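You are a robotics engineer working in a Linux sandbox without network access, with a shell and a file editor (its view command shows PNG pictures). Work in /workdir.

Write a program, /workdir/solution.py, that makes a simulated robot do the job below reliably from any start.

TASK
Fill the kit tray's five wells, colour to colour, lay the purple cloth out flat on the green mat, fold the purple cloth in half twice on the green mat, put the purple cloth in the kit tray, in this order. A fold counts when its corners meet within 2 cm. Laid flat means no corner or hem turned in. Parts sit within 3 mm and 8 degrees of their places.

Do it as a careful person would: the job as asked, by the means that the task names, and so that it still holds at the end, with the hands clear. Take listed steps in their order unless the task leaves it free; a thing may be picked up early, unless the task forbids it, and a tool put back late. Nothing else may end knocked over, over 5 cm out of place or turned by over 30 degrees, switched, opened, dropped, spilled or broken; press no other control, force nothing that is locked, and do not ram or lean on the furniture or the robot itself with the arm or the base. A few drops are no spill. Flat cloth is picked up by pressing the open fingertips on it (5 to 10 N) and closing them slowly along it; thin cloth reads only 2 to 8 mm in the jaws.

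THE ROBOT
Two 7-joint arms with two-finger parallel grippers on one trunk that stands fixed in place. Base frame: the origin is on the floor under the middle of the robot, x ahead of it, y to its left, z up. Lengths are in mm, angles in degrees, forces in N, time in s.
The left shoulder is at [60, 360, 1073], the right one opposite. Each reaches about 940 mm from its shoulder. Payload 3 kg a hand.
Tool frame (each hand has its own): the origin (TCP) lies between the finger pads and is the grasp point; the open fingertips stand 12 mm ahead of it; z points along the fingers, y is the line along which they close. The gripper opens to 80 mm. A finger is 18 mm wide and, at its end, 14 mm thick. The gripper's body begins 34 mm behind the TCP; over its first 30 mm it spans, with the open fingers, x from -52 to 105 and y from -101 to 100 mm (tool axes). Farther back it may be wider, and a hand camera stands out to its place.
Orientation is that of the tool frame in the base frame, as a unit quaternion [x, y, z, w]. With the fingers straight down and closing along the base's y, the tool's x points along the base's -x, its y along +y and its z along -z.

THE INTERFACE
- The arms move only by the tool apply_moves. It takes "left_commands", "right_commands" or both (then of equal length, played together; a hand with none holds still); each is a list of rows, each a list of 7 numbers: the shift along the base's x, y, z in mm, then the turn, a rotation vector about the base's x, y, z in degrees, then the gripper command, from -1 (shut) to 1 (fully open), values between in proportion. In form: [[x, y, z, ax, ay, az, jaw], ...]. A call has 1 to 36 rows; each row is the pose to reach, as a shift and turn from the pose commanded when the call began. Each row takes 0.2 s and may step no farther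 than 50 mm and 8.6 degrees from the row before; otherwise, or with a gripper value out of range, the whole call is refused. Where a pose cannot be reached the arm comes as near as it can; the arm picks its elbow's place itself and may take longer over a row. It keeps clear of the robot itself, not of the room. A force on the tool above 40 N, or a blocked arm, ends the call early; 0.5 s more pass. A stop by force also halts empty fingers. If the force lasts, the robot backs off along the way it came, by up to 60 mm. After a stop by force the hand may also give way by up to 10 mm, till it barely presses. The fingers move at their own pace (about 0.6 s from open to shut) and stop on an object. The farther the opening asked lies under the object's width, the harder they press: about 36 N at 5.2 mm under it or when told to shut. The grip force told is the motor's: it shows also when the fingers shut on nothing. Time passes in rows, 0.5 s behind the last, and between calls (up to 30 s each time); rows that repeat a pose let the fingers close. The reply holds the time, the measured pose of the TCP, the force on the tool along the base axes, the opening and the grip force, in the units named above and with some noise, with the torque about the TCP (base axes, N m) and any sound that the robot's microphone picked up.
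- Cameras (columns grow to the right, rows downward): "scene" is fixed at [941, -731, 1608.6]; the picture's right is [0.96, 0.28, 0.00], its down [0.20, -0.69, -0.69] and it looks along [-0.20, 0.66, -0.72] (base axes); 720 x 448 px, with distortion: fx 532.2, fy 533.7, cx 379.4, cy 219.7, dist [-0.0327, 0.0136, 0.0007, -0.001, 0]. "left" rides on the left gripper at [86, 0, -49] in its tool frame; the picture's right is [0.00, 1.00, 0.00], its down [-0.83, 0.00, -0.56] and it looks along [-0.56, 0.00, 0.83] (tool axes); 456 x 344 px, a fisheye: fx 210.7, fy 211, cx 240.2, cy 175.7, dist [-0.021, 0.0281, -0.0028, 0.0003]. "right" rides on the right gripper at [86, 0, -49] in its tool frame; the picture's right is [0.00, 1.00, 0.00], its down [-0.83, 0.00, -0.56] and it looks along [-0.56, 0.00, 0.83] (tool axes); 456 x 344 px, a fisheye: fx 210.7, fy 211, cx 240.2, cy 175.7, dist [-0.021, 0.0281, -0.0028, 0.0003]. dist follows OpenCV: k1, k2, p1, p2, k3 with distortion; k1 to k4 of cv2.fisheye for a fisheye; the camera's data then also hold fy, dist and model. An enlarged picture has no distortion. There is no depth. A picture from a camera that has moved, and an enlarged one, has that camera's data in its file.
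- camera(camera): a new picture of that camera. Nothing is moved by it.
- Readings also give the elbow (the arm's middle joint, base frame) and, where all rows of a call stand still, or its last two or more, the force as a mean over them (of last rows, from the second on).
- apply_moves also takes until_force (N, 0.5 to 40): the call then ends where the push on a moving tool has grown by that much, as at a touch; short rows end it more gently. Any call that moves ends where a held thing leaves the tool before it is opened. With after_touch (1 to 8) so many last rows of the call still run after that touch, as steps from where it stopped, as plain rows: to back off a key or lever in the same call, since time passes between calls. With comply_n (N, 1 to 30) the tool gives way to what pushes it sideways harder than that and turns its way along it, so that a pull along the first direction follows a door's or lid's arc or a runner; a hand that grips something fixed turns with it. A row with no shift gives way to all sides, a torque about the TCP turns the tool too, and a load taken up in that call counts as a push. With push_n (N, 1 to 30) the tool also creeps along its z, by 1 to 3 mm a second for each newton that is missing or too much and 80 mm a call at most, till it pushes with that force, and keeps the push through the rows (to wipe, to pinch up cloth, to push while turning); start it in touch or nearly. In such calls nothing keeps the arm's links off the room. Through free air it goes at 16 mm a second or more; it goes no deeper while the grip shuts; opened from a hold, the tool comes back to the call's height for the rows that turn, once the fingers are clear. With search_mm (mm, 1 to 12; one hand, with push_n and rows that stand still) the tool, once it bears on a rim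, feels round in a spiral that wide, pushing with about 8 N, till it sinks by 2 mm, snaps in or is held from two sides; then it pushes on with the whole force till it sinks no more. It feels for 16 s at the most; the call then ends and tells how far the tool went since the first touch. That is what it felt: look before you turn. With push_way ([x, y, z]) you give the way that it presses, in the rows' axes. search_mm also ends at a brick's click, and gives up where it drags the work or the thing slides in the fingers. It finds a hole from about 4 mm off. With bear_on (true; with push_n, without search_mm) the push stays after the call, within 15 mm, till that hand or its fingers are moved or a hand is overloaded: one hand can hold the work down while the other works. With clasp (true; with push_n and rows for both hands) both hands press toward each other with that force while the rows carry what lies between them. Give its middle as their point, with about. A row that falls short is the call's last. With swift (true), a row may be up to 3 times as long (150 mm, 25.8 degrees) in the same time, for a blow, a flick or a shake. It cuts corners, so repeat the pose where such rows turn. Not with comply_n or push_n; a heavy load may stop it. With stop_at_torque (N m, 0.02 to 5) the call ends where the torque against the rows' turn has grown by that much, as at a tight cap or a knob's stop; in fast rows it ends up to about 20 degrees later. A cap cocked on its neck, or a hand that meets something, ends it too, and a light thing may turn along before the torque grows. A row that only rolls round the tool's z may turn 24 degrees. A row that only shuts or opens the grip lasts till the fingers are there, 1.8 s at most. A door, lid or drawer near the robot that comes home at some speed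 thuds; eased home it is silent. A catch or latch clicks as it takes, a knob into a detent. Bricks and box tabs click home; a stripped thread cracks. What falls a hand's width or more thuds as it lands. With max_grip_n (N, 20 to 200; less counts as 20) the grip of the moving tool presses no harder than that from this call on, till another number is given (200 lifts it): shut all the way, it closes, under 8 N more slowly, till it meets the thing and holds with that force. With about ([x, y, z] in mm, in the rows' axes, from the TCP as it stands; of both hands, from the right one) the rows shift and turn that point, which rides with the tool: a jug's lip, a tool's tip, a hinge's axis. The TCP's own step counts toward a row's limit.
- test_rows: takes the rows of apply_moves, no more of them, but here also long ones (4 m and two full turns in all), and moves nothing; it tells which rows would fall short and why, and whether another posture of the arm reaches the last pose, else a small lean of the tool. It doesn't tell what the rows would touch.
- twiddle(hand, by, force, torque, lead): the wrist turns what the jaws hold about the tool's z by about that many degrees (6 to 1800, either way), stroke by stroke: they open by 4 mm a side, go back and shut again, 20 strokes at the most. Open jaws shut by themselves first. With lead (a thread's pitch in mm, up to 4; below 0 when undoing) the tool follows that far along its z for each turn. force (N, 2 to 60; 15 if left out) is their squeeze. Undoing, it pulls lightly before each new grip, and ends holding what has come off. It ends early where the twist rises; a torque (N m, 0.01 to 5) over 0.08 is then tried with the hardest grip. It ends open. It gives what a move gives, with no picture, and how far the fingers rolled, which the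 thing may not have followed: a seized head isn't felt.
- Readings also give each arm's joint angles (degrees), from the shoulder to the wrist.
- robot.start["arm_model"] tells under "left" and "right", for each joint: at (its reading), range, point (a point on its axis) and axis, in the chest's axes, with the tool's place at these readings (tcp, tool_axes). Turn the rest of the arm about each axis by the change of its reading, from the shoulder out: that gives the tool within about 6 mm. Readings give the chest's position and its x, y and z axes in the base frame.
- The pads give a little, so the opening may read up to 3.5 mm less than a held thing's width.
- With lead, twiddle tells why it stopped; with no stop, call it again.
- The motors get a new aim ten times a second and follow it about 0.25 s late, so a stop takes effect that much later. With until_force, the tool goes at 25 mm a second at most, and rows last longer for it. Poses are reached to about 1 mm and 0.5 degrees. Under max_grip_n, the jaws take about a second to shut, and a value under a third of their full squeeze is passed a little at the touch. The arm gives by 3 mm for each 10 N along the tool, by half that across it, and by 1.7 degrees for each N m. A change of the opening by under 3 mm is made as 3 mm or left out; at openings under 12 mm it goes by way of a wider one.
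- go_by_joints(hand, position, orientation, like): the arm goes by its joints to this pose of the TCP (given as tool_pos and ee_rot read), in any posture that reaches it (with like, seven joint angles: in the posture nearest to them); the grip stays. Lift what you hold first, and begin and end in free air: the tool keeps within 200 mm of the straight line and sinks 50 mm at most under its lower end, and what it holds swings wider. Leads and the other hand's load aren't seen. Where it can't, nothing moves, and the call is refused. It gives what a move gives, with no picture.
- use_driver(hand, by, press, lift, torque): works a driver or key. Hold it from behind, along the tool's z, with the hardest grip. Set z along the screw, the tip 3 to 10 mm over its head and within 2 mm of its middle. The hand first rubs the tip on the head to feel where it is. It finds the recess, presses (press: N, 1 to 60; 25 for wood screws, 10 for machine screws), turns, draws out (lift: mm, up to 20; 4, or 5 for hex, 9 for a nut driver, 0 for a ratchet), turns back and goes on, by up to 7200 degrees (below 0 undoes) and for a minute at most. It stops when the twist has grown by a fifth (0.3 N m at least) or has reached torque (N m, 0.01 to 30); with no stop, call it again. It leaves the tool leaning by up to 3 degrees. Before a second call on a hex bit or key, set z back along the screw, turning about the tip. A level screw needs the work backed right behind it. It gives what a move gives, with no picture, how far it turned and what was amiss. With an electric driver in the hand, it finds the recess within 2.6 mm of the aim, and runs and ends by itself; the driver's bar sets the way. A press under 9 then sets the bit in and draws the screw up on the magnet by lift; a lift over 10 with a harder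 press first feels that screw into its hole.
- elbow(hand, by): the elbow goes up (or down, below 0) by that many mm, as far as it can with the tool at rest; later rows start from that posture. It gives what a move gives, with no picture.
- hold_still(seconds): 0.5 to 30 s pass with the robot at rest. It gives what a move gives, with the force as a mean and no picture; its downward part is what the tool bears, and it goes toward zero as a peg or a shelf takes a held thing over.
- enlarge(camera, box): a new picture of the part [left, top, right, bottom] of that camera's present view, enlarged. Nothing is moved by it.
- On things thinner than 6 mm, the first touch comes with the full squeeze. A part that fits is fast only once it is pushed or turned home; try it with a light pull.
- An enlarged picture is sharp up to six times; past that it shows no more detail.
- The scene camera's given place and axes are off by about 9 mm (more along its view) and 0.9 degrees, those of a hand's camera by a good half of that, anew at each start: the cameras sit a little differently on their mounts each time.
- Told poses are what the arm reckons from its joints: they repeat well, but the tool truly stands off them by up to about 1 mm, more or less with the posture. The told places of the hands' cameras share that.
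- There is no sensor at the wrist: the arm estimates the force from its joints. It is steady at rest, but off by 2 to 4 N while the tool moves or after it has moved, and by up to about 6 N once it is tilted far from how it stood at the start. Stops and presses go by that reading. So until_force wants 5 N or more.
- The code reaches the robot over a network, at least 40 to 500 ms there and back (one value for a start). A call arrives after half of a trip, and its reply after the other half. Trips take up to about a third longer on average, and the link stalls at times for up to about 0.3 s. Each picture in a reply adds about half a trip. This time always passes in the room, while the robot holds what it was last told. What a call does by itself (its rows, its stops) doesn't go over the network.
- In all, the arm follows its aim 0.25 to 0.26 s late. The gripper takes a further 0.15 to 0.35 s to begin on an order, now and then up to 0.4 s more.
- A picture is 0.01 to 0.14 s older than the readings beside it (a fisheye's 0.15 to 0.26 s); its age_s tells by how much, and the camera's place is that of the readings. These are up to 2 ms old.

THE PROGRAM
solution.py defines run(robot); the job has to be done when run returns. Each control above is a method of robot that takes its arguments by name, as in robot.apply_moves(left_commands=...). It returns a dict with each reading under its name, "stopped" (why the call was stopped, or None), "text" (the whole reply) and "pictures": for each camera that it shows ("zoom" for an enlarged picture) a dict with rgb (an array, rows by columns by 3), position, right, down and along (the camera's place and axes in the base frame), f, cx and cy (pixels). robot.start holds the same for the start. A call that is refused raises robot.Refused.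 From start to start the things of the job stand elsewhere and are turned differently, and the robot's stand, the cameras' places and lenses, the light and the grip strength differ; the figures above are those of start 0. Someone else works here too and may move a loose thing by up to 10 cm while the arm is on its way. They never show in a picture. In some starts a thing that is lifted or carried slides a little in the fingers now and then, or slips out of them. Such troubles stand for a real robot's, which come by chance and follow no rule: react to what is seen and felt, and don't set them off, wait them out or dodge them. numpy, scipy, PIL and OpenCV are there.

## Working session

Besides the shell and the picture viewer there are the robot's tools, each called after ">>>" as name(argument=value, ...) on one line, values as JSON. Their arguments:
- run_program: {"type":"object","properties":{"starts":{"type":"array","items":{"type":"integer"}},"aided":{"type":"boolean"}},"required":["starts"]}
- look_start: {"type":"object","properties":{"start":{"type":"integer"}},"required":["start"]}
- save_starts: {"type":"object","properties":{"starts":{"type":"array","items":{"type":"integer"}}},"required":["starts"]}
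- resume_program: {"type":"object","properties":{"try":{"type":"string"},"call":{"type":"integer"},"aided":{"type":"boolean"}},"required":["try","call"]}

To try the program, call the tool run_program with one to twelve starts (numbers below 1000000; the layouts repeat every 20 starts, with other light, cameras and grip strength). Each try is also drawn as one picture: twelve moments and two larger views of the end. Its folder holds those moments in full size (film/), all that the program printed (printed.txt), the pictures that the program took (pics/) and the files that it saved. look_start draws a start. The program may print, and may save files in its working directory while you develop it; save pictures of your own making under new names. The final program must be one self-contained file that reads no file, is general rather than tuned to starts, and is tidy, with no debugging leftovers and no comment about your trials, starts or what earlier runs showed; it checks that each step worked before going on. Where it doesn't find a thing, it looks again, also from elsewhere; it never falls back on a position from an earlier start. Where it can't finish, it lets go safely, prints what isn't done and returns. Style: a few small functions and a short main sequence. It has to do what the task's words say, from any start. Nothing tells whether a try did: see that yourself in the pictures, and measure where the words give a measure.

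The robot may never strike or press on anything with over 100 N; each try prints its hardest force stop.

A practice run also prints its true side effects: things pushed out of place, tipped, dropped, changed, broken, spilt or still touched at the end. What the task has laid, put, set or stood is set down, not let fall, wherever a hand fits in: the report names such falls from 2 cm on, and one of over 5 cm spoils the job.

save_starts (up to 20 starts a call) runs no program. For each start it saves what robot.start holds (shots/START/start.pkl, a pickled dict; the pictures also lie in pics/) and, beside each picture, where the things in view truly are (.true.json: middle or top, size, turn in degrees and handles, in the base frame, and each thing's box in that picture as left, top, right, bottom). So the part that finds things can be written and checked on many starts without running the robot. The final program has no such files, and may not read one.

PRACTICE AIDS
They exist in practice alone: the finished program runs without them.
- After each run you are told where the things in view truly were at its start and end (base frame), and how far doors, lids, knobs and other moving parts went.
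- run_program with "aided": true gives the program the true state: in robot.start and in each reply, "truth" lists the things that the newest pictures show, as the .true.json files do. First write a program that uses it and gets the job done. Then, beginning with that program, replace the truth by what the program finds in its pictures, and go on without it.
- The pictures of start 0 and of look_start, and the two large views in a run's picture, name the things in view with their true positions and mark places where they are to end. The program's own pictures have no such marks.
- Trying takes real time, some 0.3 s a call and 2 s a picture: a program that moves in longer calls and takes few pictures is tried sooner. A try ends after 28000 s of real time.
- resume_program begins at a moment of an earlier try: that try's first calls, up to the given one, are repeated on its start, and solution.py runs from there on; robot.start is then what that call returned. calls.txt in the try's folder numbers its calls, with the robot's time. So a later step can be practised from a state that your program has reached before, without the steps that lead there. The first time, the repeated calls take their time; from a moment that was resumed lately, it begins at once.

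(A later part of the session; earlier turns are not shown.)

>>> run_program(starts=[324,325,326,327,328,329,330,331,332,333,334,335])

```text
start 324: the program ran to its end; ended at 720 s after 304 calls; force stops 0; side effects: none; picture: runs/067_start324/film.png
truly, at the start (base frame, mm): air bulb middle [663.0, -319.0, 784.0], turned -71.0 degrees; pocket spray middle [563.0, -87.0, 790.0], turned -85.0 degrees; gel pot middle [584.0, -21.0, 763.0], turned -94.0 degrees; key brush middle [626.0, -258.0, 781.0], turned -90.0 degrees; lens pen middle [568.0, -185.0, 773.0], turned -84.0 degrees; purple cloth middle [796.0, -354.0, 760.0], its own corners [[742.0, -428.0, 742.0], [810.0, -381.0, 741.0], [921.0, -359.0, 741.0], [690.0, -273.0, 741.0]], 31% lying open; green mat top [885.0, 360.0, 740.0], turned -90.0 degrees; kit tray top [745.0, -110.0, 744.0], turned -90.0 degrees; portable drive middle [660.0, -510.0, 748.0], turned -86.0 degrees; kit tray middle [776.0, -110.0, 753.0], turned -90.0 degrees; usb hub middle [800.0, -510.0, 749.0], turned -95.0 degrees; flat mailing box left front ear middle [643.0, -601.0, 741.0], turned to -0.0 degrees (shut 90.0, open 0.0)
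truly, at the end (base frame, mm): air bulb middle [871.0, -36.0, 788.0], turned -115.0 degrees; pocket spray middle [871.0, -82.0, 794.0], turned -55.0 degrees; gel pot middle [872.0, -124.0, 767.0], turned -31.0 degrees; key brush middle [871.0, -163.0, 785.0], turned -47.0 degrees; lens pen middle [872.0, -196.0, 777.0], turned -86.0 degrees; purple cloth middle [745.0, -113.0, 748.0], its own corners [[669.0, -180.0, 747.0], [672.0, -180.0, 748.0], [677.0, -182.0, 752.0], [669.0, -182.0, 745.0]], 27% lying open; green mat top [885.0, 360.0, 740.0], turned -90.0 degrees; kit tray top [745.0, -110.0, 744.0], turned -90.0 degrees; portable drive middle [660.0, -510.0, 748.0], turned -86.0 degrees; blue t-shirt middle [804.0, 554.0, 786.0], its own corners (two of the hem, then the upper outer ends) [[902.0, 510.0, 742.0], [870.0, 529.0, 741.0], [901.0, 593.0, 770.0], [900.0, 579.0, 744.0]], the middle of its top edge [745.0, 575.0, 819.0], 12% lying open; flat mailing box left front ear middle [643.0, -601.0, 741.0], turned to -0.0 degrees (shut 90.0, open 0.0); usb hub middle [800.0, -510.0, 749.0], turned -95.0 degrees; flat mailing box left side middle [740.0, -601.0, 741.0], turned to 0.0 degrees (shut 90.0, open 0.0)
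truly, parts that move: flat mailing box left front ear turns from 90 (shut) to 0 (open) degrees: -0 at the start, -0 to -0 on the way, -0 at the end; flat mailing box left side turns from 90 (shut) to 0 (open) degrees: 0 at the start, 0 to 0 on the way, 0 at the end; flat mailing box left back ear turns from 90 (shut) to 0 (open) degrees: 0 at the start, 0 to 0 on the way, 0 at the end; flat mailing box left lid wing turns from 90 (shut) to 0 (open) degrees: 0 at the start, 0 to 0 on the way, 0 at the end
Done: the five wells are filled and the cloth lies folded in the tray.

start 325: the program ran to its end; ended at 734 s after 290 calls; force stops 0; side effects: none; picture: runs/067_start325/film.png
truly, at the start (base frame, mm): air bulb middle [655.0, -312.0, 784.0], turned -97.0 degrees; pocket spray middle [604.0, -82.0, 790.0], turned -96.0 degrees; gel pot middle [591.0, -17.0, 763.0], turned -67.0 degrees; key brush middle [587.0, -189.0, 781.0], turned -67.0 degrees; lens pen middle [559.0, -141.0, 773.0], turned -87.0 degrees; purple cloth middle [796.0, -354.0, 760.0], its own corners [[742.0, -428.0, 742.0], [810.0, -380.0, 741.0], [921.0, -359.0, 741.0], [690.0, -272.0, 741.0]], 31% lying open; green mat top [885.0, 360.0, 740.0], turned -90.0 degrees; kit tray top [745.0, -110.0, 744.0], turned -90.0 degrees; portable drive middle [660.0, -510.0, 748.0], turned -86.0 degrees; flat mailing box left front ear middle [644.0, -601.0, 741.0], turned to -0.0 degrees (shut 90.0, open 0.0); usb hub middle [800.0, -510.0, 749.0], turned -95.0 degrees; flat mailing box left side middle [740.0, -601.0, 741.0], turned to 0.0 degrees (shut 90.0, open 0.0); kit tray middle [776.0, -110.0, 753.0], turned -90.0 degrees; flat mailing box inner wall middle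 [595.0, -725.0, 741.0], turned to 0.0 degrees (shut 90.0, open 0.0); flat mailing box wall top middle [620.0, -725.0, 741.0], turned to -0.0 degrees (shut 90.0, open 0.0); flat mailing box front wall middle [646.0, -725.0, 741.0], turned to -0.0 degrees (shut 90.0, open 0.0)
truly, at the end (base frame, mm): air bulb middle [871.0, -35.0, 788.0], turned -89.0 degrees; pocket spray middle [871.0, -81.0, 794.0], turned -30.0 degrees; gel pot middle [873.0, -124.0, 767.0], turned -24.0 degrees; key brush middle [872.0, -163.0, 785.0], turned -32.0 degrees; lens pen middle [872.0, -194.0, 777.0], turned -69.0 degrees; purple cloth middle [745.0, -111.0, 748.0], its own corners [[669.0, -175.0, 747.0], [674.0, -177.0, 748.0], [677.0, -180.0, 754.0], [672.0, -183.0, 745.0]], 27% lying open; green mat top [885.0, 360.0, 740.0], turned -90.0 degrees; kit tray top [745.0, -110.0, 744.0], turned -90.0 degrees; portable drive middle [660.0, -510.0, 748.0], turned -86.0 degrees; blue t-shirt middle [804.0, 554.0, 786.0], its own corners (two of the hem, then the upper outer ends) [[902.0, 511.0, 742.0], [870.0, 530.0, 741.0], [900.0, 594.0, 770.0], [900.0, 579.0, 744.0]], the middle of its top edge [745.0, 576.0, 819.0], 12% lying open; flat mailing box left front ear middle [644.0, -601.0, 741.0], turned to -0.0 degrees (shut 90.0, open 0.0); usb hub middle [800.0, -510.0, 749.0], turned -95.0 degrees; flat mailing box left side middle [740.0, -601.0, 741.0], turned to 0.0 degrees (shut 90.0, open 0.0)
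truly, parts that move: flat mailing box left front ear turns from 90 (shut) to 0 (open) degrees: -0 at the start, -0 to -0 on the way, -0 at the end; flat mailing box left side turns from 90 (shut) to 0 (open) degrees: 0 at the start, 0 to 0 on the way, 0 at the end; flat mailing box inner wall turns from 90 (shut) to 0 (open) degrees: 0 at the start, 0 to 0 on the way, 0 at the end; flat mailing box wall top turns from 90 (shut) to 0 (open) degrees: -0 at the start, -0 to -0 on the way, -0 at the end; flat mailing box front wall turns from 90 (shut) to 0 (open) degrees: -0 at the start, -0 to -0 on the way, -0 at the end; flat mailing box left back ear turns from 90 (shut) to 0 (open) degrees: 0 at the start, 0 to 0 on the way, 0 at the end; flat mailing box left lid wing turns from 90 (shut) to 0 (open) degrees: 0 at the start, 0 to 0 on the way, 0 at the end
Done: the five wells are filled and the cloth lies folded in the tray.

start 326: the program ran to its end; ended at 698 s after 292 calls; force stops 0; side effects: none; picture: runs/067_start326/film.png
truly, at the start (base frame, mm): air bulb middle [610.0, -271.0, 784.0], turned -67.0 degrees; pocket spray middle [577.0, -91.0, 790.0], turned -83.0 degrees; gel pot middle [579.0, -18.0, 763.0], turned -101.0 degrees; key brush middle [601.0, -198.0, 781.0], turned -118.0 degrees; lens pen middle [566.0, -155.0, 773.0], turned -78.0 degrees; purple cloth middle [796.0, -354.0, 760.0], its own corners [[742.0, -428.0, 742.0], [810.0, -380.0, 741.0], [921.0, -359.0, 741.0], [690.0, -272.0, 741.0]], 31% lying open; green mat top [885.0, 360.0, 740.0], turned -90.0 degrees; kit tray top [745.0, -110.0, 744.0], turned -90.0 degrees; portable drive middle [660.0, -510.0, 748.0], turned -86.0 degrees;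 kit tray middle [776.0, -110.0, 753.0], turned -90.0 degrees; flat mailing box left front ear middle [644.0, -601.0, 741.0], turned to -0.0 degrees (shut 90.0, open 0.0)
truly, at the end (base frame, mm): air bulb middle [870.0, -37.0, 788.0], turned -85.0 degrees; pocket spray middle [871.0, -82.0, 794.0], turned -27.0 degrees; gel pot middle [870.0, -126.0, 767.0], turned -50.0 degrees; key brush middle [871.0, -165.0, 785.0], turned -81.0 degrees; lens pen middle [871.0, -197.0, 777.0], turned -64.0 degrees; purple cloth middle [746.0, -112.0, 748.0], its own corners [[671.0, -180.0, 747.0], [673.0, -178.0, 748.0], [679.0, -182.0, 752.0], [669.0, -181.0, 745.0]], 27% lying open; green mat top [885.0, 360.0, 740.0], turned -90.0 degrees; kit tray top [744.0, -110.0, 744.0], turned -90.0 degrees; portable drive middle [660.0, -510.0, 748.0], turned -86.0 degrees; blue t-shirt middle [804.0, 554.0, 786.0], its own corners (two of the hem, then the upper outer ends) [[902.0, 511.0, 742.0], [870.0, 530.0, 741.0], [900.0, 594.0, 770.0], [900.0, 579.0, 744.0]], the middle of its top edge [745.0, 576.0, 819.0], 12% lying open; flat mailing box left front ear middle [644.0, -601.0, 741.0], turned to -0.0 degrees (shut 90.0, open 0.0); usb hub middle [800.0, -510.0, 749.0], turned -95.0 degrees; flat mailing box left side middle [740.0, -601.0, 741.0], turned to 0.0 degrees (shut 90.0, open 0.0)
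truly, parts that move: flat mailing box left front ear turns from 90 (shut) to 0 (open) degrees: -0 at the start, -0 to -0 on the way, -0 at the end; flat mailing box left side turns from 90 (shut) to 0 (open) degrees: 0 at the start, 0 to 0 on the way, 0 at the end; flat mailing box left back ear turns from 90 (shut) to 0 (open) degrees: 0 at the start, 0 to 0 on the way, 0 at the end; flat mailing box left lid wing turns from 90 (shut) to 0 (open) degrees: 0 at the start, 0 to 0 on the way, 0 at the end
Done: the five wells are filled and the cloth lies folded in the tray.

start 327: the program ran to its end; ended at 733 s after 344 calls; force stops 0; side effects: none; picture: runs/067_start327/film.png
truly, at the start (base frame, mm): air bulb middle [597.0, -274.0, 784.0], turned -99.0 degrees; pocket spray middle [587.0, -97.0, 790.0], turned -66.0 degrees; gel pot middle [576.0, -15.0, 763.0], turned -82.0 degrees; key brush middle [603.0, -195.0, 781.0], turned -91.0 degrees; lens pen middle [620.0, -145.0, 773.0], turned -66.0 degrees; purple cloth middle [796.0, -354.0, 760.0], its own corners [[742.0, -428.0, 742.0], [810.0, -381.0, 741.0], [921.0, -359.0, 741.0], [690.0, -273.0, 741.0]], 31% lying open; green mat top [885.0, 360.0, 740.0], turned -90.0 degrees; kit tray top [745.0, -110.0, 744.0], turned -90.0 degrees; portable drive middle [660.0, -510.0, 748.0], turned -86.0 degrees; flat mailing box left front ear middle [643.0, -601.0, 741.0], turned to -0.0 degrees (shut 90.0, open 0.0)
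truly, at the end (base frame, mm): air bulb middle [871.0, -35.0, 788.0], turned -101.0 degrees; pocket spray middle [871.0, -82.0, 794.0], turned 73.0 degrees; gel pot middle [871.0, -124.0, 767.0], turned -49.0 degrees; key brush middle [871.0, -164.0, 785.0], turned -54.0 degrees; lens pen middle [871.0, -196.0, 777.0], turned -5.0 degrees; purple cloth middle [747.0, -110.0, 748.0], its own corners [[672.0, -177.0, 747.0], [674.0, -176.0, 748.0], [678.0, -177.0, 752.0], [672.0, -180.0, 745.0]], 26% lying open; green mat top [885.0, 360.0, 740.0], turned -90.0 degrees; kit tray top [745.0, -110.0, 744.0], turned -90.0 degrees; portable drive middle [660.0, -510.0, 748.0], turned -86.0 degrees; blue t-shirt middle [804.0, 554.0, 786.0], its own corners (two of the hem, then the upper outer ends) [[902.0, 510.0, 742.0], [870.0, 529.0, 741.0], [901.0, 593.0, 770.0], [900.0, 579.0, 744.0]], the middle of its top edge [745.0, 575.0, 819.0], 12% lying open; flat mailing box left front ear middle [643.0, -601.0, 741.0], turned to -0.0 degrees (shut 90.0, open 0.0); usb hub middle [800.0, -510.0, 749.0], turned -95.0 degrees; flat mailing box left side middle [740.0, -601.0, 741.0], turned to 0.0 degrees (shut 90.0, open 0.0)
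truly, parts that move: flat mailing box left front ear turns from 90 (shut) to 0 (open) degrees: -0 at the start, -0 to -0 on the way, -0 at the end; flat mailing box left side turns from 90 (shut) to 0 (open) degrees: 0 at the start, 0 to 0 on the way, 0 at the end; flat mailing box left back ear turns from 90 (shut) to 0 (open) degrees: 0 at the start, 0 to 0 on the way, 0 at the end; flat mailing box left lid wing turns from 90 (shut) to 0 (open) degrees: 0 at the start, 0 to 0 on the way, 0 at the end
Done: the five wells are filled and the cloth lies folded in the tray.

start 328: the program ran to its end; ended at 729 s after 342 calls; force stops 0; side effects: none; picture: runs/067_start328/film.png
truly, at the start (base frame, mm): air bulb middle [608.0, -279.0, 784.0], turned -65.0 degrees; pocket spray middle [572.0, -93.0, 790.0], turned -110.0 degrees; gel pot middle [585.0, -32.0, 763.0], turned -81.0 degrees; key brush middle [567.0, -205.0, 781.0], turned -76.0 degrees; lens pen middle [584.0, -148.0, 773.0], turned -56.0 degrees; purple cloth middle [796.0, -354.0, 760.0], its own corners [[742.0, -428.0, 742.0], [810.0, -381.0, 741.0], [921.0, -359.0, 741.0], [690.0, -273.0, 741.0]], 31% lying open; green mat top [885.0, 360.0, 740.0], turned -90.0 degrees; kit tray top [745.0, -110.0, 744.0], turned -90.0 degrees; portable drive middle [660.0, -510.0, 748.0], turned -86.0 degrees; kit tray middle [776.0, -110.0, 753.0], turned -90.0 degrees; flat mailing box left front ear middle [643.0, -601.0, 741.0], turned to -0.0 degrees (shut 90.0, open 0.0); usb hub middle [800.0, -510.0, 749.0], turned -95.0 degrees; flat mailing box left side middle [740.0, -601.0, 741.0], turned to 0.0 degrees (shut 90.0, open 0.0)
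truly, at the end (base frame, mm): air bulb middle [871.0, -35.0, 788.0], turned -116.0 degrees; pocket spray middle [871.0, -81.0, 794.0], turned -59.0 degrees; gel pot middle [871.0, -124.0, 767.0], turned -12.0 degrees; key brush middle [871.0, -162.0, 785.0], turned -39.0 degrees; lens pen middle [872.0, -195.0, 777.0], turned 4.0 degrees; purple cloth middle [744.0, -113.0, 748.0], its own corners [[669.0, -180.0, 746.0], [673.0, -181.0, 748.0], [677.0, -183.0, 753.0], [670.0, -183.0, 745.0]], 27% lying open; green mat top [885.0, 360.0, 740.0], turned -90.0 degrees; kit tray top [745.0, -110.0, 744.0], turned -90.0 degrees; portable drive middle [660.0, -510.0, 748.0], turned -86.0 degrees; blue t-shirt middle [804.0, 554.0, 786.0], its own corners (two of the hem, then the upper outer ends) [[902.0, 510.0, 742.0], [870.0, 529.0, 741.0], [901.0, 593.0, 770.0], [900.0, 579.0, 744.0]], the middle of its top edge [745.0, 575.0, 819.0], 12% lying open; flat mailing box left front ear middle [643.0, -601.0, 741.0], turned to -0.0 degrees (shut 90.0, open 0.0); usb hub middle [800.0, -510.0, 749.0], turned -95.0 degrees; flat mailing box left side middle [740.0, -601.0, 741.0], turned to 0.0 degrees (shut 90.0, open 0.0)
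truly, parts that move: flat mailing box left front ear turns from 90 (shut) to 0 (open) degrees: -0 at the start, -0 to -0 on the way, -0 at the end; flat mailing box left side turns from 90 (shut) to 0 (open) degrees: 0 at the start, 0 to 0 on the way, 0 at the end; flat mailing box left back ear turns from 90 (shut) to 0 (open) degrees: 0 at the start, 0 to 0 on the way, 0 at the end; flat mailing box left lid wing turns from 90 (shut) to 0 (open) degrees: 0 at the start, 0 to 0 on the way, 0 at the end; flat mailing box wall top turns from 90 (shut) to 0 (open) degrees: -0 at the start, -0 to -0 on the way, -0 at the end
Done: the five wells are filled and the cloth lies folded in the tray.

start 329: the program ran to its end; ended at 640 s after 298 calls; force stops 0; side effects: none; picture: runs/067_start329/film.png
truly, at the start (base frame, mm): air bulb middle [627.0, -278.0, 784.0], turned -70.0 degrees; pocket spray middle [611.0, -89.0, 790.0], turned -80.0 degrees; gel pot middle [579.0, -15.0, 763.0], turned -70.0 degrees; key brush middle [586.0, -206.0, 781.0], turned -108.0 degrees; lens pen middle [566.0, -165.0, 773.0], turned -96.0 degrees; purple cloth middle [796.0, -354.0, 760.0], its own corners [[742.0, -428.0, 742.0], [810.0, -380.0, 741.0], [921.0, -359.0, 741.0], [690.0, -272.0, 741.0]], 31% lying open; green mat top [885.0, 360.0, 740.0], turned -90.0 degrees; kit tray top [745.0, -110.0, 744.0], turned -90.0 degrees; portable drive middle [660.0, -510.0, 748.0], turned -86.0 degrees; flat mailing box left front ear middle [644.0, -601.0, 741.0], turned to -0.0 degrees (shut 90.0, open 0.0); kit tray middle [776.0, -110.0, 753.0], turned -90.0 degrees; usb hub middle [800.0, -510.0, 749.0], turned -95.0 degrees
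truly, at the end (base frame, mm): air bulb middle [872.0, -35.0, 788.0], turned -106.0 degrees; pocket spray middle [871.0, -81.0, 794.0], turned -78.0 degrees; gel pot middle [873.0, -124.0, 767.0], turned -52.0 degrees; key brush middle [873.0, -163.0, 785.0], turned -70.0 degrees; lens pen middle [872.0, -195.0, 777.0], turned -55.0 degrees; purple cloth middle [742.0, -113.0, 748.0], its own corners [[669.0, -183.0, 747.0], [672.0, -180.0, 748.0], [678.0, -182.0, 753.0], [668.0, -185.0, 745.0]], 27% lying open; green mat top [885.0, 360.0, 740.0], turned -90.0 degrees; kit tray top [745.0, -110.0, 744.0], turned -90.0 degrees; portable drive middle [660.0, -510.0, 748.0], turned -86.0 degrees; blue t-shirt middle [804.0, 554.0, 786.0], its own corners (two of the hem, then the upper outer ends) [[902.0, 511.0, 742.0], [870.0, 530.0, 741.0], [900.0, 594.0, 770.0], [900.0, 579.0, 744.0]], the middle of its top edge [745.0, 576.0, 819.0], 12% lying open; flat mailing box left front ear middle [644.0, -601.0, 741.0], turned to -0.0 degrees (shut 90.0, open 0.0); usb hub middle [800.0, -510.0, 749.0], turned -95.0 degrees; flat mailing box left side middle [740.0, -601.0, 741.0], turned to 0.0 degrees (shut 90.0, open 0.0)
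truly, parts that move: flat mailing box left front ear turns from 90 (shut) to 0 (open) degrees: -0 at the start, -0 to -0 on the way, -0 at the end; flat mailing box left side turns from 90 (shut) to 0 (open) degrees: 0 at the start, 0 to 0 on the way, 0 at the end; flat mailing box left back ear turns from 90 (shut) to 0 (open) degrees: 0 at the start, 0 to 0 on the way, 0 at the end; flat mailing box left lid wing turns from 90 (shut) to 0 (open) degrees: 0 at the start, 0 to 0 on the way, 0 at the end
Done: the five wells are filled and the cloth lies folded in the tray.

start 330: the program ran to its end; ended at 739 s after 299 calls; force stops 0; side effects: none; picture: runs/067_start330/film.png
truly, at the start (base frame, mm): air bulb middle [619.0, -269.0, 784.0], turned -98.0 degrees; pocket spray middle [614.0, -86.0, 790.0], turned -94.0 degrees; gel pot middle [582.0, -10.0, 763.0], turned -92.0 degrees; key brush middle [572.0, -185.0, 781.0], turned -103.0 degrees; lens pen middle [597.0, -129.0, 773.0], turned -89.0 degrees; purple cloth middle [796.0, -354.0, 760.0], its own corners [[742.0, -428.0, 742.0], [810.0, -380.0, 741.0], [921.0, -359.0, 741.0], [690.0, -272.0, 741.0]], 31% lying open; green mat top [885.0, 360.0, 740.0], turned -90.0 degrees; kit tray top [745.0, -110.0, 744.0], turned -90.0 degrees; portable drive middle [660.0, -510.0, 748.0], turned -86.0 degrees; flat mailing box left front ear middle [644.0, -601.0, 741.0], turned to -0.0 degrees (shut 90.0, open 0.0)
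truly, at the end (base frame, mm): air bulb middle [870.0, -36.0, 788.0], turned -132.0 degrees; pocket spray middle [870.0, -82.0, 794.0], turned 28.0 degrees; gel pot middle [871.0, -124.0, 767.0], turned -82.0 degrees; key brush middle [871.0, -164.0, 785.0], turned -69.0 degrees; lens pen middle [870.0, -196.0, 777.0], turned -21.0 degrees; purple cloth middle [742.0, -112.0, 748.0], its own corners [[668.0, -179.0, 747.0], [672.0, -179.0, 748.0], [675.0, -181.0, 753.0], [667.0, -183.0, 745.0]], 27% lying open; green mat top [885.0, 360.0, 740.0], turned -90.0 degrees; kit tray top [744.0, -111.0, 744.0], turned -90.0 degrees; portable drive middle [660.0, -510.0, 748.0], turned -86.0 degrees; blue t-shirt middle [804.0, 554.0, 786.0], its own corners (two of the hem, then the upper outer ends) [[902.0, 511.0, 742.0], [870.0, 530.0, 741.0], [900.0, 594.0, 770.0], [900.0, 579.0, 744.0]], the middle of its top edge [745.0, 576.0, 819.0], 12% lying open; flat mailing box left front ear middle [644.0, -601.0, 741.0], turned to -0.0 degrees (shut 90.0, open 0.0); usb hub middle [800.0, -510.0, 749.0], turned -95.0 degrees; flat mailing box left side middle [740.0, -601.0, 741.0], turned to 0.0 degrees (shut 90.0, open 0.0)
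truly, parts that move: flat mailing box left front ear turns from 90 (shut) to 0 (open) degrees: -0 at the start, -0 to -0 on the way, -0 at the end; flat mailing box left side turns from 90 (shut) to 0 (open) degrees: 0 at the start, 0 to 0 on the way, 0 at the end; flat mailing box left back ear turns from 90 (shut) to 0 (open) degrees: 0 at the start, 0 to 0 on the way, 0 at the end; flat mailing box left lid wing turns from 90 (shut) to 0 (open) degrees: 0 at the start, 0 to 0 on the way, 0 at the end
Done: the five wells are filled and the cloth lies folded in the tray.

start 331: the program ran to its end; ended at 622 s after 286 calls; force stops 0; side effects: none; picture: runs/067_start331/film.png
truly, at the start (base frame, mm): air bulb middle [642.0, -302.0, 784.0], turned -101.0 degrees; pocket spray middle [609.0, -97.0, 790.0], turned -84.0 degrees; gel pot middle [591.0, -36.0, 763.0], turned -74.0 degrees; key brush middle [603.0, -224.0, 781.0], turned -100.0 degrees; lens pen middle [585.0, -171.0, 773.0], turned -104.0 degrees; purple cloth middle [796.0, -354.0, 760.0], its own corners [[742.0, -428.0, 742.0], [810.0, -380.0, 741.0], [921.0, -359.0, 741.0], [690.0, -272.0, 741.0]], 31% lying open; green mat top [885.0, 360.0, 740.0], turned -90.0 degrees; kit tray top [745.0, -110.0, 744.0], turned -90.0 degrees; portable drive middle [660.0, -510.0, 748.0], turned -86.0 degrees; flat mailing box left front ear middle [644.0, -601.0, 741.0], turned to -0.0 degrees (shut 90.0, open 0.0); kit tray middle [776.0, -110.0, 753.0], turned -90.0 degrees; usb hub middle [800.0, -510.0, 749.0], turned -95.0 degrees
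truly, at the end (base frame, mm): air bulb middle [871.0, -36.0, 788.0], turned -130.0 degrees; pocket spray middle [872.0, -82.0, 794.0], turned -35.0 degrees; gel pot middle [871.0, -124.0, 767.0], turned -34.0 degrees; key brush middle [871.0, -162.0, 785.0], turned -61.0 degrees; lens pen middle [871.0, -194.0, 777.0], turned -73.0 degrees; purple cloth middle [743.0, -109.0, 748.0], its own corners [[669.0, -179.0, 747.0], [671.0, -176.0, 748.0], [676.0, -179.0, 752.0], [669.0, -181.0, 745.0]], 27% lying open; green mat top [885.0, 360.0, 740.0], turned -90.0 degrees; kit tray top [745.0, -110.0, 744.0], turned -90.0 degrees; portable drive middle [660.0, -510.0, 748.0], turned -86.0 degrees; blue t-shirt middle [804.0, 554.0, 786.0], its own corners (two of the hem, then the upper outer ends) [[902.0, 511.0, 742.0], [870.0, 530.0, 741.0], [900.0, 594.0, 770.0], [900.0, 579.0, 744.0]], the middle of its top edge [745.0, 576.0, 819.0], 12% lying open; flat mailing box left front ear middle [644.0, -601.0, 741.0], turned to -0.0 degrees (shut 90.0, open 0.0); usb hub middle [800.0, -510.0, 749.0], turned -95.0 degrees; flat mailing box left side middle [740.0, -601.0, 741.0], turned to 0.0 degrees (shut 90.0, open 0.0)
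truly, parts that move: flat mailing box left front ear turns from 90 (shut) to 0 (open) degrees: -0 at the start, -0 to -0 on the way, -0 at the end; flat mailing box left side turns from 90 (shut) to 0 (open) degrees: 0 at the start, 0 to 0 on the way, 0 at the end; flat mailing box left back ear turns from 90 (shut) to 0 (open) degrees: 0 at the start, 0 to 0 on the way, 0 at the end; flat mailing box left lid wing turns from 90 (shut) to 0 (open) degrees: 0 at the start, 0 to 0 on the way, 0 at the end
Done: the five wells are filled and the cloth lies folded in the tray.

start 332: the program ran to its end; ended at 804 s after 309 calls; force stops 0; side effects: none; picture: runs/067_start332/film.png
truly, at the start (base frame, mm): air bulb middle [624.0, -264.0, 784.0], turned -101.0 degrees; pocket spray middle [608.0, -85.0, 790.0], turned -88.0 degrees; gel pot middle [601.0, -29.0, 763.0], turned -99.0 degrees; key brush middle [567.0, -188.0, 781.0], turned -79.0 degrees; lens pen middle [613.0, -148.0, 773.0], turned -97.0 degrees; purple cloth middle [796.0, -354.0, 760.0], its own corners [[742.0, -428.0, 742.0], [810.0, -380.0, 741.0], [921.0, -359.0, 741.0], [690.0, -272.0, 741.0]], 31% lying open; green mat top [885.0, 360.0, 740.0], turned -90.0 degrees; kit tray top [745.0, -110.0, 744.0], turned -90.0 degrees; portable drive middle [660.0, -510.0, 748.0], turned -86.0 degrees; usb hub middle [800.0, -510.0, 749.0], turned -95.0 degrees; flat mailing box left front ear middle [644.0, -601.0, 741.0], turned to -0.0 degrees (shut 90.0, open 0.0); kit tray middle [776.0, -110.0, 753.0], turned -90.0 degrees; flat mailing box left side middle [740.0, -601.0, 741.0], turned to 0.0 degrees (shut 90.0, open 0.0)
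truly, at the end (base frame, mm): air bulb middle [871.0, -36.0, 788.0], turned -139.0 degrees; pocket spray middle [871.0, -82.0, 794.0], turned -20.0 degrees; gel pot middle [871.0, -124.0, 767.0], turned -24.0 degrees; key brush middle [872.0, -163.0, 785.0], turned -54.0 degrees; lens pen middle [872.0, -195.0, 777.0], turned -6.0 degrees; purple cloth middle [744.0, -111.0, 748.0], its own corners [[671.0, -180.0, 747.0], [674.0, -180.0, 748.0], [679.0, -182.0, 754.0], [669.0, -182.0, 745.0]], 27% lying open; green mat top [885.0, 360.0, 740.0], turned -90.0 degrees; kit tray top [745.0, -110.0, 744.0], turned -90.0 degrees; portable drive middle [660.0, -510.0, 748.0], turned -86.0 degrees; blue t-shirt middle [804.0, 554.0, 786.0], its own corners (two of the hem, then the upper outer ends) [[902.0, 511.0, 742.0], [870.0, 530.0, 741.0], [900.0, 594.0, 770.0], [900.0, 579.0, 744.0]], the middle of its top edge [745.0, 576.0, 819.0], 12% lying open; flat mailing box left front ear middle [644.0, -601.0, 741.0], turned to -0.0 degrees (shut 90.0, open 0.0); usb hub middle [800.0, -510.0, 749.0], turned -95.0 degrees; flat mailing box left side middle [740.0, -601.0, 741.0], turned to 0.0 degrees (shut 90.0, open 0.0)
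truly, parts that move: flat mailing box left front ear turns from 90 (shut) to 0 (open) degrees: -0 at the start, -0 to -0 on the way, -0 at the end; flat mailing box left side turns from 90 (shut) to 0 (open) degrees: 0 at the start, 0 to 0 on the way, 0 at the end; flat mailing box left back ear turns from 90 (shut) to 0 (open) degrees: 0 at the start, 0 to 0 on the way, 0 at the end; flat mailing box left lid wing turns from 90 (shut) to 0 (open) degrees: 0 at the start, 0 to 0 on the way, 0 at the end
Done: the five wells are filled and the cloth lies folded in the tray.

start 333: the program ran to its end; ended at 629 s after 290 calls; force stops 0; side effects: none; picture: runs/067_start333/film.png
truly, at the start (base frame, mm): air bulb middle [583.0, -305.0, 784.0], turned -77.0 degrees; pocket spray middle [588.0, -94.0, 790.0], turned -74.0 degrees; gel pot middle [602.0, -28.0, 763.0], turned -67.0 degrees; key brush middle [654.0, -276.0, 781.0], turned -64.0 degrees; lens pen middle [580.0, -195.0, 773.0], turned -111.0 degrees; purple cloth middle [796.0, -354.0, 760.0], its own corners [[742.0, -428.0, 742.0], [810.0, -380.0, 741.0], [921.0, -359.0, 741.0], [690.0, -272.0, 741.0]], 31% lying open; green mat top [885.0, 360.0, 740.0], turned -90.0 degrees; kit tray top [745.0, -110.0, 744.0], turned -90.0 degrees; portable drive middle [660.0, -510.0, 748.0], turned -86.0 degrees; flat mailing box left front ear middle [644.0, -601.0, 741.0], turned to -0.0 degrees (shut 90.0, open 0.0); usb hub middle [800.0, -510.0, 749.0], turned -95.0 degrees; flat mailing box left side middle [740.0, -601.0, 741.0], turned to 0.0 degrees (shut 90.0, open 0.0)
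truly, at the end (base frame, mm): air bulb middle [870.0, -37.0, 788.0], turned -75.0 degrees; pocket spray middle [870.0, -83.0, 794.0], turned -31.0 degrees; gel pot middle [872.0, -125.0, 767.0], turned -7.0 degrees; key brush middle [870.0, -164.0, 785.0], turned -19.0 degrees; lens pen middle [871.0, -196.0, 777.0], turned -115.0 degrees; purple cloth middle [744.0, -112.0, 748.0], its own corners [[668.0, -178.0, 747.0], [672.0, -177.0, 748.0], [676.0, -179.0, 751.0], [669.0, -180.0, 745.0]], 27% lying open; green mat top [885.0, 360.0, 740.0], turned -90.0 degrees; kit tray top [744.0, -111.0, 744.0], turned -90.0 degrees; portable drive middle [660.0, -510.0, 748.0], turned -86.0 degrees; blue t-shirt middle [804.0, 554.0, 786.0], its own corners (two of the hem, then the upper outer ends) [[902.0, 511.0, 742.0], [870.0, 530.0, 741.0], [900.0, 594.0, 770.0], [900.0, 579.0, 744.0]], the middle of its top edge [745.0, 576.0, 819.0], 12% lying open; flat mailing box left front ear middle [644.0, -601.0, 741.0], turned to -0.0 degrees (shut 90.0, open 0.0); usb hub middle [800.0, -510.0, 749.0], turned -95.0 degrees; flat mailing box left side middle [740.0, -601.0, 741.0], turned to 0.0 degrees (shut 90.0, open 0.0)
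truly, parts that move: flat mailing box left front ear turns from 90 (shut) to 0 (open) degrees: -0 at the start, -0 to -0 on the way, -0 at the end; flat mailing box left side turns from 90 (shut) to 0 (open) degrees: 0 at the start, 0 to 0 on the way, 0 at the end; flat mailing box left back ear turns from 90 (shut) to 0 (open) degrees: 0 at the start, 0 to 0 on the way, 0 at the end; flat mailing box left lid wing turns from 90 (shut) to 0 (open) degrees: 0 at the start, 0 to 0 on the way, 0 at the end; flat mailing box inner wall turns from 90 (shut) to 0 (open) degrees: 0 at the start, 0 to 0 on the way, 0 at the end
Done: the five wells are filled and the cloth lies folded in the tray.

start 334: the program ran to its end; ended at 652 s after 290 calls; force stops 0; side effects: none; picture: runs/067_start334/film.png
truly, at the start (base frame, mm): air bulb middle [655.0, -328.0, 784.0], turned -53.0 degrees; pocket spray middle [586.0, -89.0, 790.0], turned -89.0 degrees; gel pot middle [603.0, -22.0, 763.0], turned -92.0 degrees; key brush middle [614.0, -244.0, 781.0], turned -118.0 degrees; lens pen middle [581.0, -175.0, 773.0], turned -84.0 degrees; purple cloth middle [796.0, -354.0, 760.0], its own corners [[742.0, -428.0, 742.0], [810.0, -380.0, 741.0], [921.0, -359.0, 741.0], [690.0, -272.0, 741.0]], 31% lying open; green mat top [885.0, 360.0, 740.0], turned -90.0 degrees; kit tray top [745.0, -110.0, 744.0], turned -90.0 degrees; portable drive middle [660.0, -510.0, 748.0], turned -86.0 degrees; flat mailing box left front ear middle [644.0, -601.0, 741.0], turned to -0.0 degrees (shut 90.0, open 0.0); kit tray middle [776.0, -110.0, 753.0], turned -90.0 degrees; usb hub middle [800.0, -510.0, 749.0], turned -95.0 degrees; flat mailing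 box left side middle [740.0, -601.0, 741.0], turned to 0.0 degrees (shut 90.0, open 0.0)
truly, at the end (base frame, mm): air bulb middle [871.0, -35.0, 788.0], turned -84.0 degrees; pocket spray middle [872.0, -80.0, 794.0], turned -52.0 degrees; gel pot middle [871.0, -124.0, 767.0], turned -33.0 degrees; key brush middle [872.0, -162.0, 785.0], turned -76.0 degrees; lens pen middle [872.0, -195.0, 777.0], turned -73.0 degrees; purple cloth middle [744.0, -113.0, 748.0], its own corners [[670.0, -182.0, 747.0], [673.0, -181.0, 748.0], [676.0, -183.0, 751.0], [670.0, -185.0, 745.0]], 27% lying open; green mat top [885.0, 360.0, 740.0], turned -90.0 degrees; kit tray top [745.0, -110.0, 744.0], turned -90.0 degrees; portable drive middle [660.0, -510.0, 748.0], turned -86.0 degrees; blue t-shirt middle [804.0, 554.0, 786.0], its own corners (two of the hem, then the upper outer ends) [[902.0, 511.0, 742.0], [870.0, 530.0, 741.0], [900.0, 594.0, 770.0], [900.0, 579.0, 744.0]], the middle of its top edge [745.0, 576.0, 819.0], 12% lying open; flat mailing box left front ear middle [644.0, -601.0, 741.0], turned to -0.0 degrees (shut 90.0, open 0.0); usb hub middle [800.0, -510.0, 749.0], turned -95.0 degrees; flat mailing box left side middle [740.0, -601.0, 741.0], turned to 0.0 degrees (shut 90.0, open 0.0)
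truly, parts that move: flat mailing box left front ear turns from 90 (shut) to 0 (open) degrees: -0 at the start, -0 to -0 on the way, -0 at the end; flat mailing box left side turns from 90 (shut) to 0 (open) degrees: 0 at the start, 0 to 0 on the way, 0 at the end; flat mailing box left back ear turns from 90 (shut) to 0 (open) degrees: 0 at the start, 0 to 0 on the way, 0 at the end; flat mailing box left lid wing turns from 90 (shut) to 0 (open) degrees: 0 at the start, 0 to 0 on the way, 0 at the end
Done: the five wells are filled and the cloth lies folded in the tray.

start 335: the program ran to its end; ended at 696 s after 294 calls; force stops 0; side effects: none; picture: runs/067_start335/film.png
truly, at the start (base frame, mm): air bulb middle [613.0, -313.0, 784.0], turned -124.0 degrees; pocket spray middle [578.0, -88.0, 790.0], turned -73.0 degrees; gel pot middle [597.0, -16.0, 763.0], turned -96.0 degrees; key brush middle [614.0, -216.0, 781.0], turned -77.0 degrees; lens pen middle [589.0, -159.0, 773.0], turned -70.0 degrees; purple cloth middle [796.0, -354.0, 760.0], its own corners [[742.0, -428.0, 742.0], [810.0, -381.0, 741.0], [921.0, -359.0, 741.0], [690.0, -273.0, 741.0]], 31% lying open; green mat top [885.0, 360.0, 740.0], turned -90.0 degrees; kit tray top [745.0, -110.0, 744.0], turned -90.0 degrees; portable drive middle [660.0, -510.0, 748.0], turned -86.0 degrees
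truly, at the end (base frame, mm): air bulb middle [871.0, -36.0, 788.0], turned -127.0 degrees; pocket spray middle [872.0, -82.0, 794.0], turned -51.0 degrees; gel pot middle [872.0, -124.0, 767.0], turned -38.0 degrees; key brush middle [871.0, -163.0, 785.0], turned -38.0 degrees; lens pen middle [872.0, -196.0, 777.0], turned -48.0 degrees; purple cloth middle [744.0, -112.0, 748.0], its own corners [[669.0, -178.0, 747.0], [671.0, -178.0, 748.0], [676.0, -182.0, 751.0], [668.0, -181.0, 745.0]], 27% lying open; green mat top [885.0, 360.0, 740.0], turned -90.0 degrees; kit tray top [745.0, -110.0, 744.0], turned -90.0 degrees; portable drive middle [660.0, -510.0, 748.0], turned -86.0 degrees; blue t-shirt middle [804.0, 554.0, 786.0], its own corners (two of the hem, then the upper outer ends) [[902.0, 510.0, 742.0], [870.0, 529.0, 741.0], [901.0, 593.0, 770.0], [900.0, 579.0, 744.0]], the middle of its top edge [745.0, 575.0, 819.0], 12% lying open; flat mailing box left front ear middle [643.0, -601.0, 741.0], turned to -0.0 degrees (shut 90.0, open 0.0); usb hub middle [800.0, -510.0, 749.0], turned -95.0 degrees; flat mailing box left side middle [740.0, -601.0, 741.0], turned to 0.0 degrees (shut 90.0, open 0.0)
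truly, parts that move: flat mailing box left front ear turns from 90 (shut) to 0 (open) degrees: -0 at the start, -0 to -0 on the way, -0 at the end; flat mailing box left side turns from 90 (shut) to 0 (open) degrees: 0 at the start, 0 to 0 on the way, 0 at the end; flat mailing box left back ear turns from 90 (shut) to 0 (open) degrees: 0 at the start, 0 to 0 on the way, 0 at the end; flat mailing box left lid wing turns from 90 (shut) to 0 (open) degrees: 0 at the start, 0 to 0 on the way, 0 at the end; flat mailing box wall top turns from 90 (shut) to 0 (open) degrees: -0 at the start, -0 to -0 on the way, -0 at the end
Done: the five wells are filled and the cloth lies folded in the tray.
```

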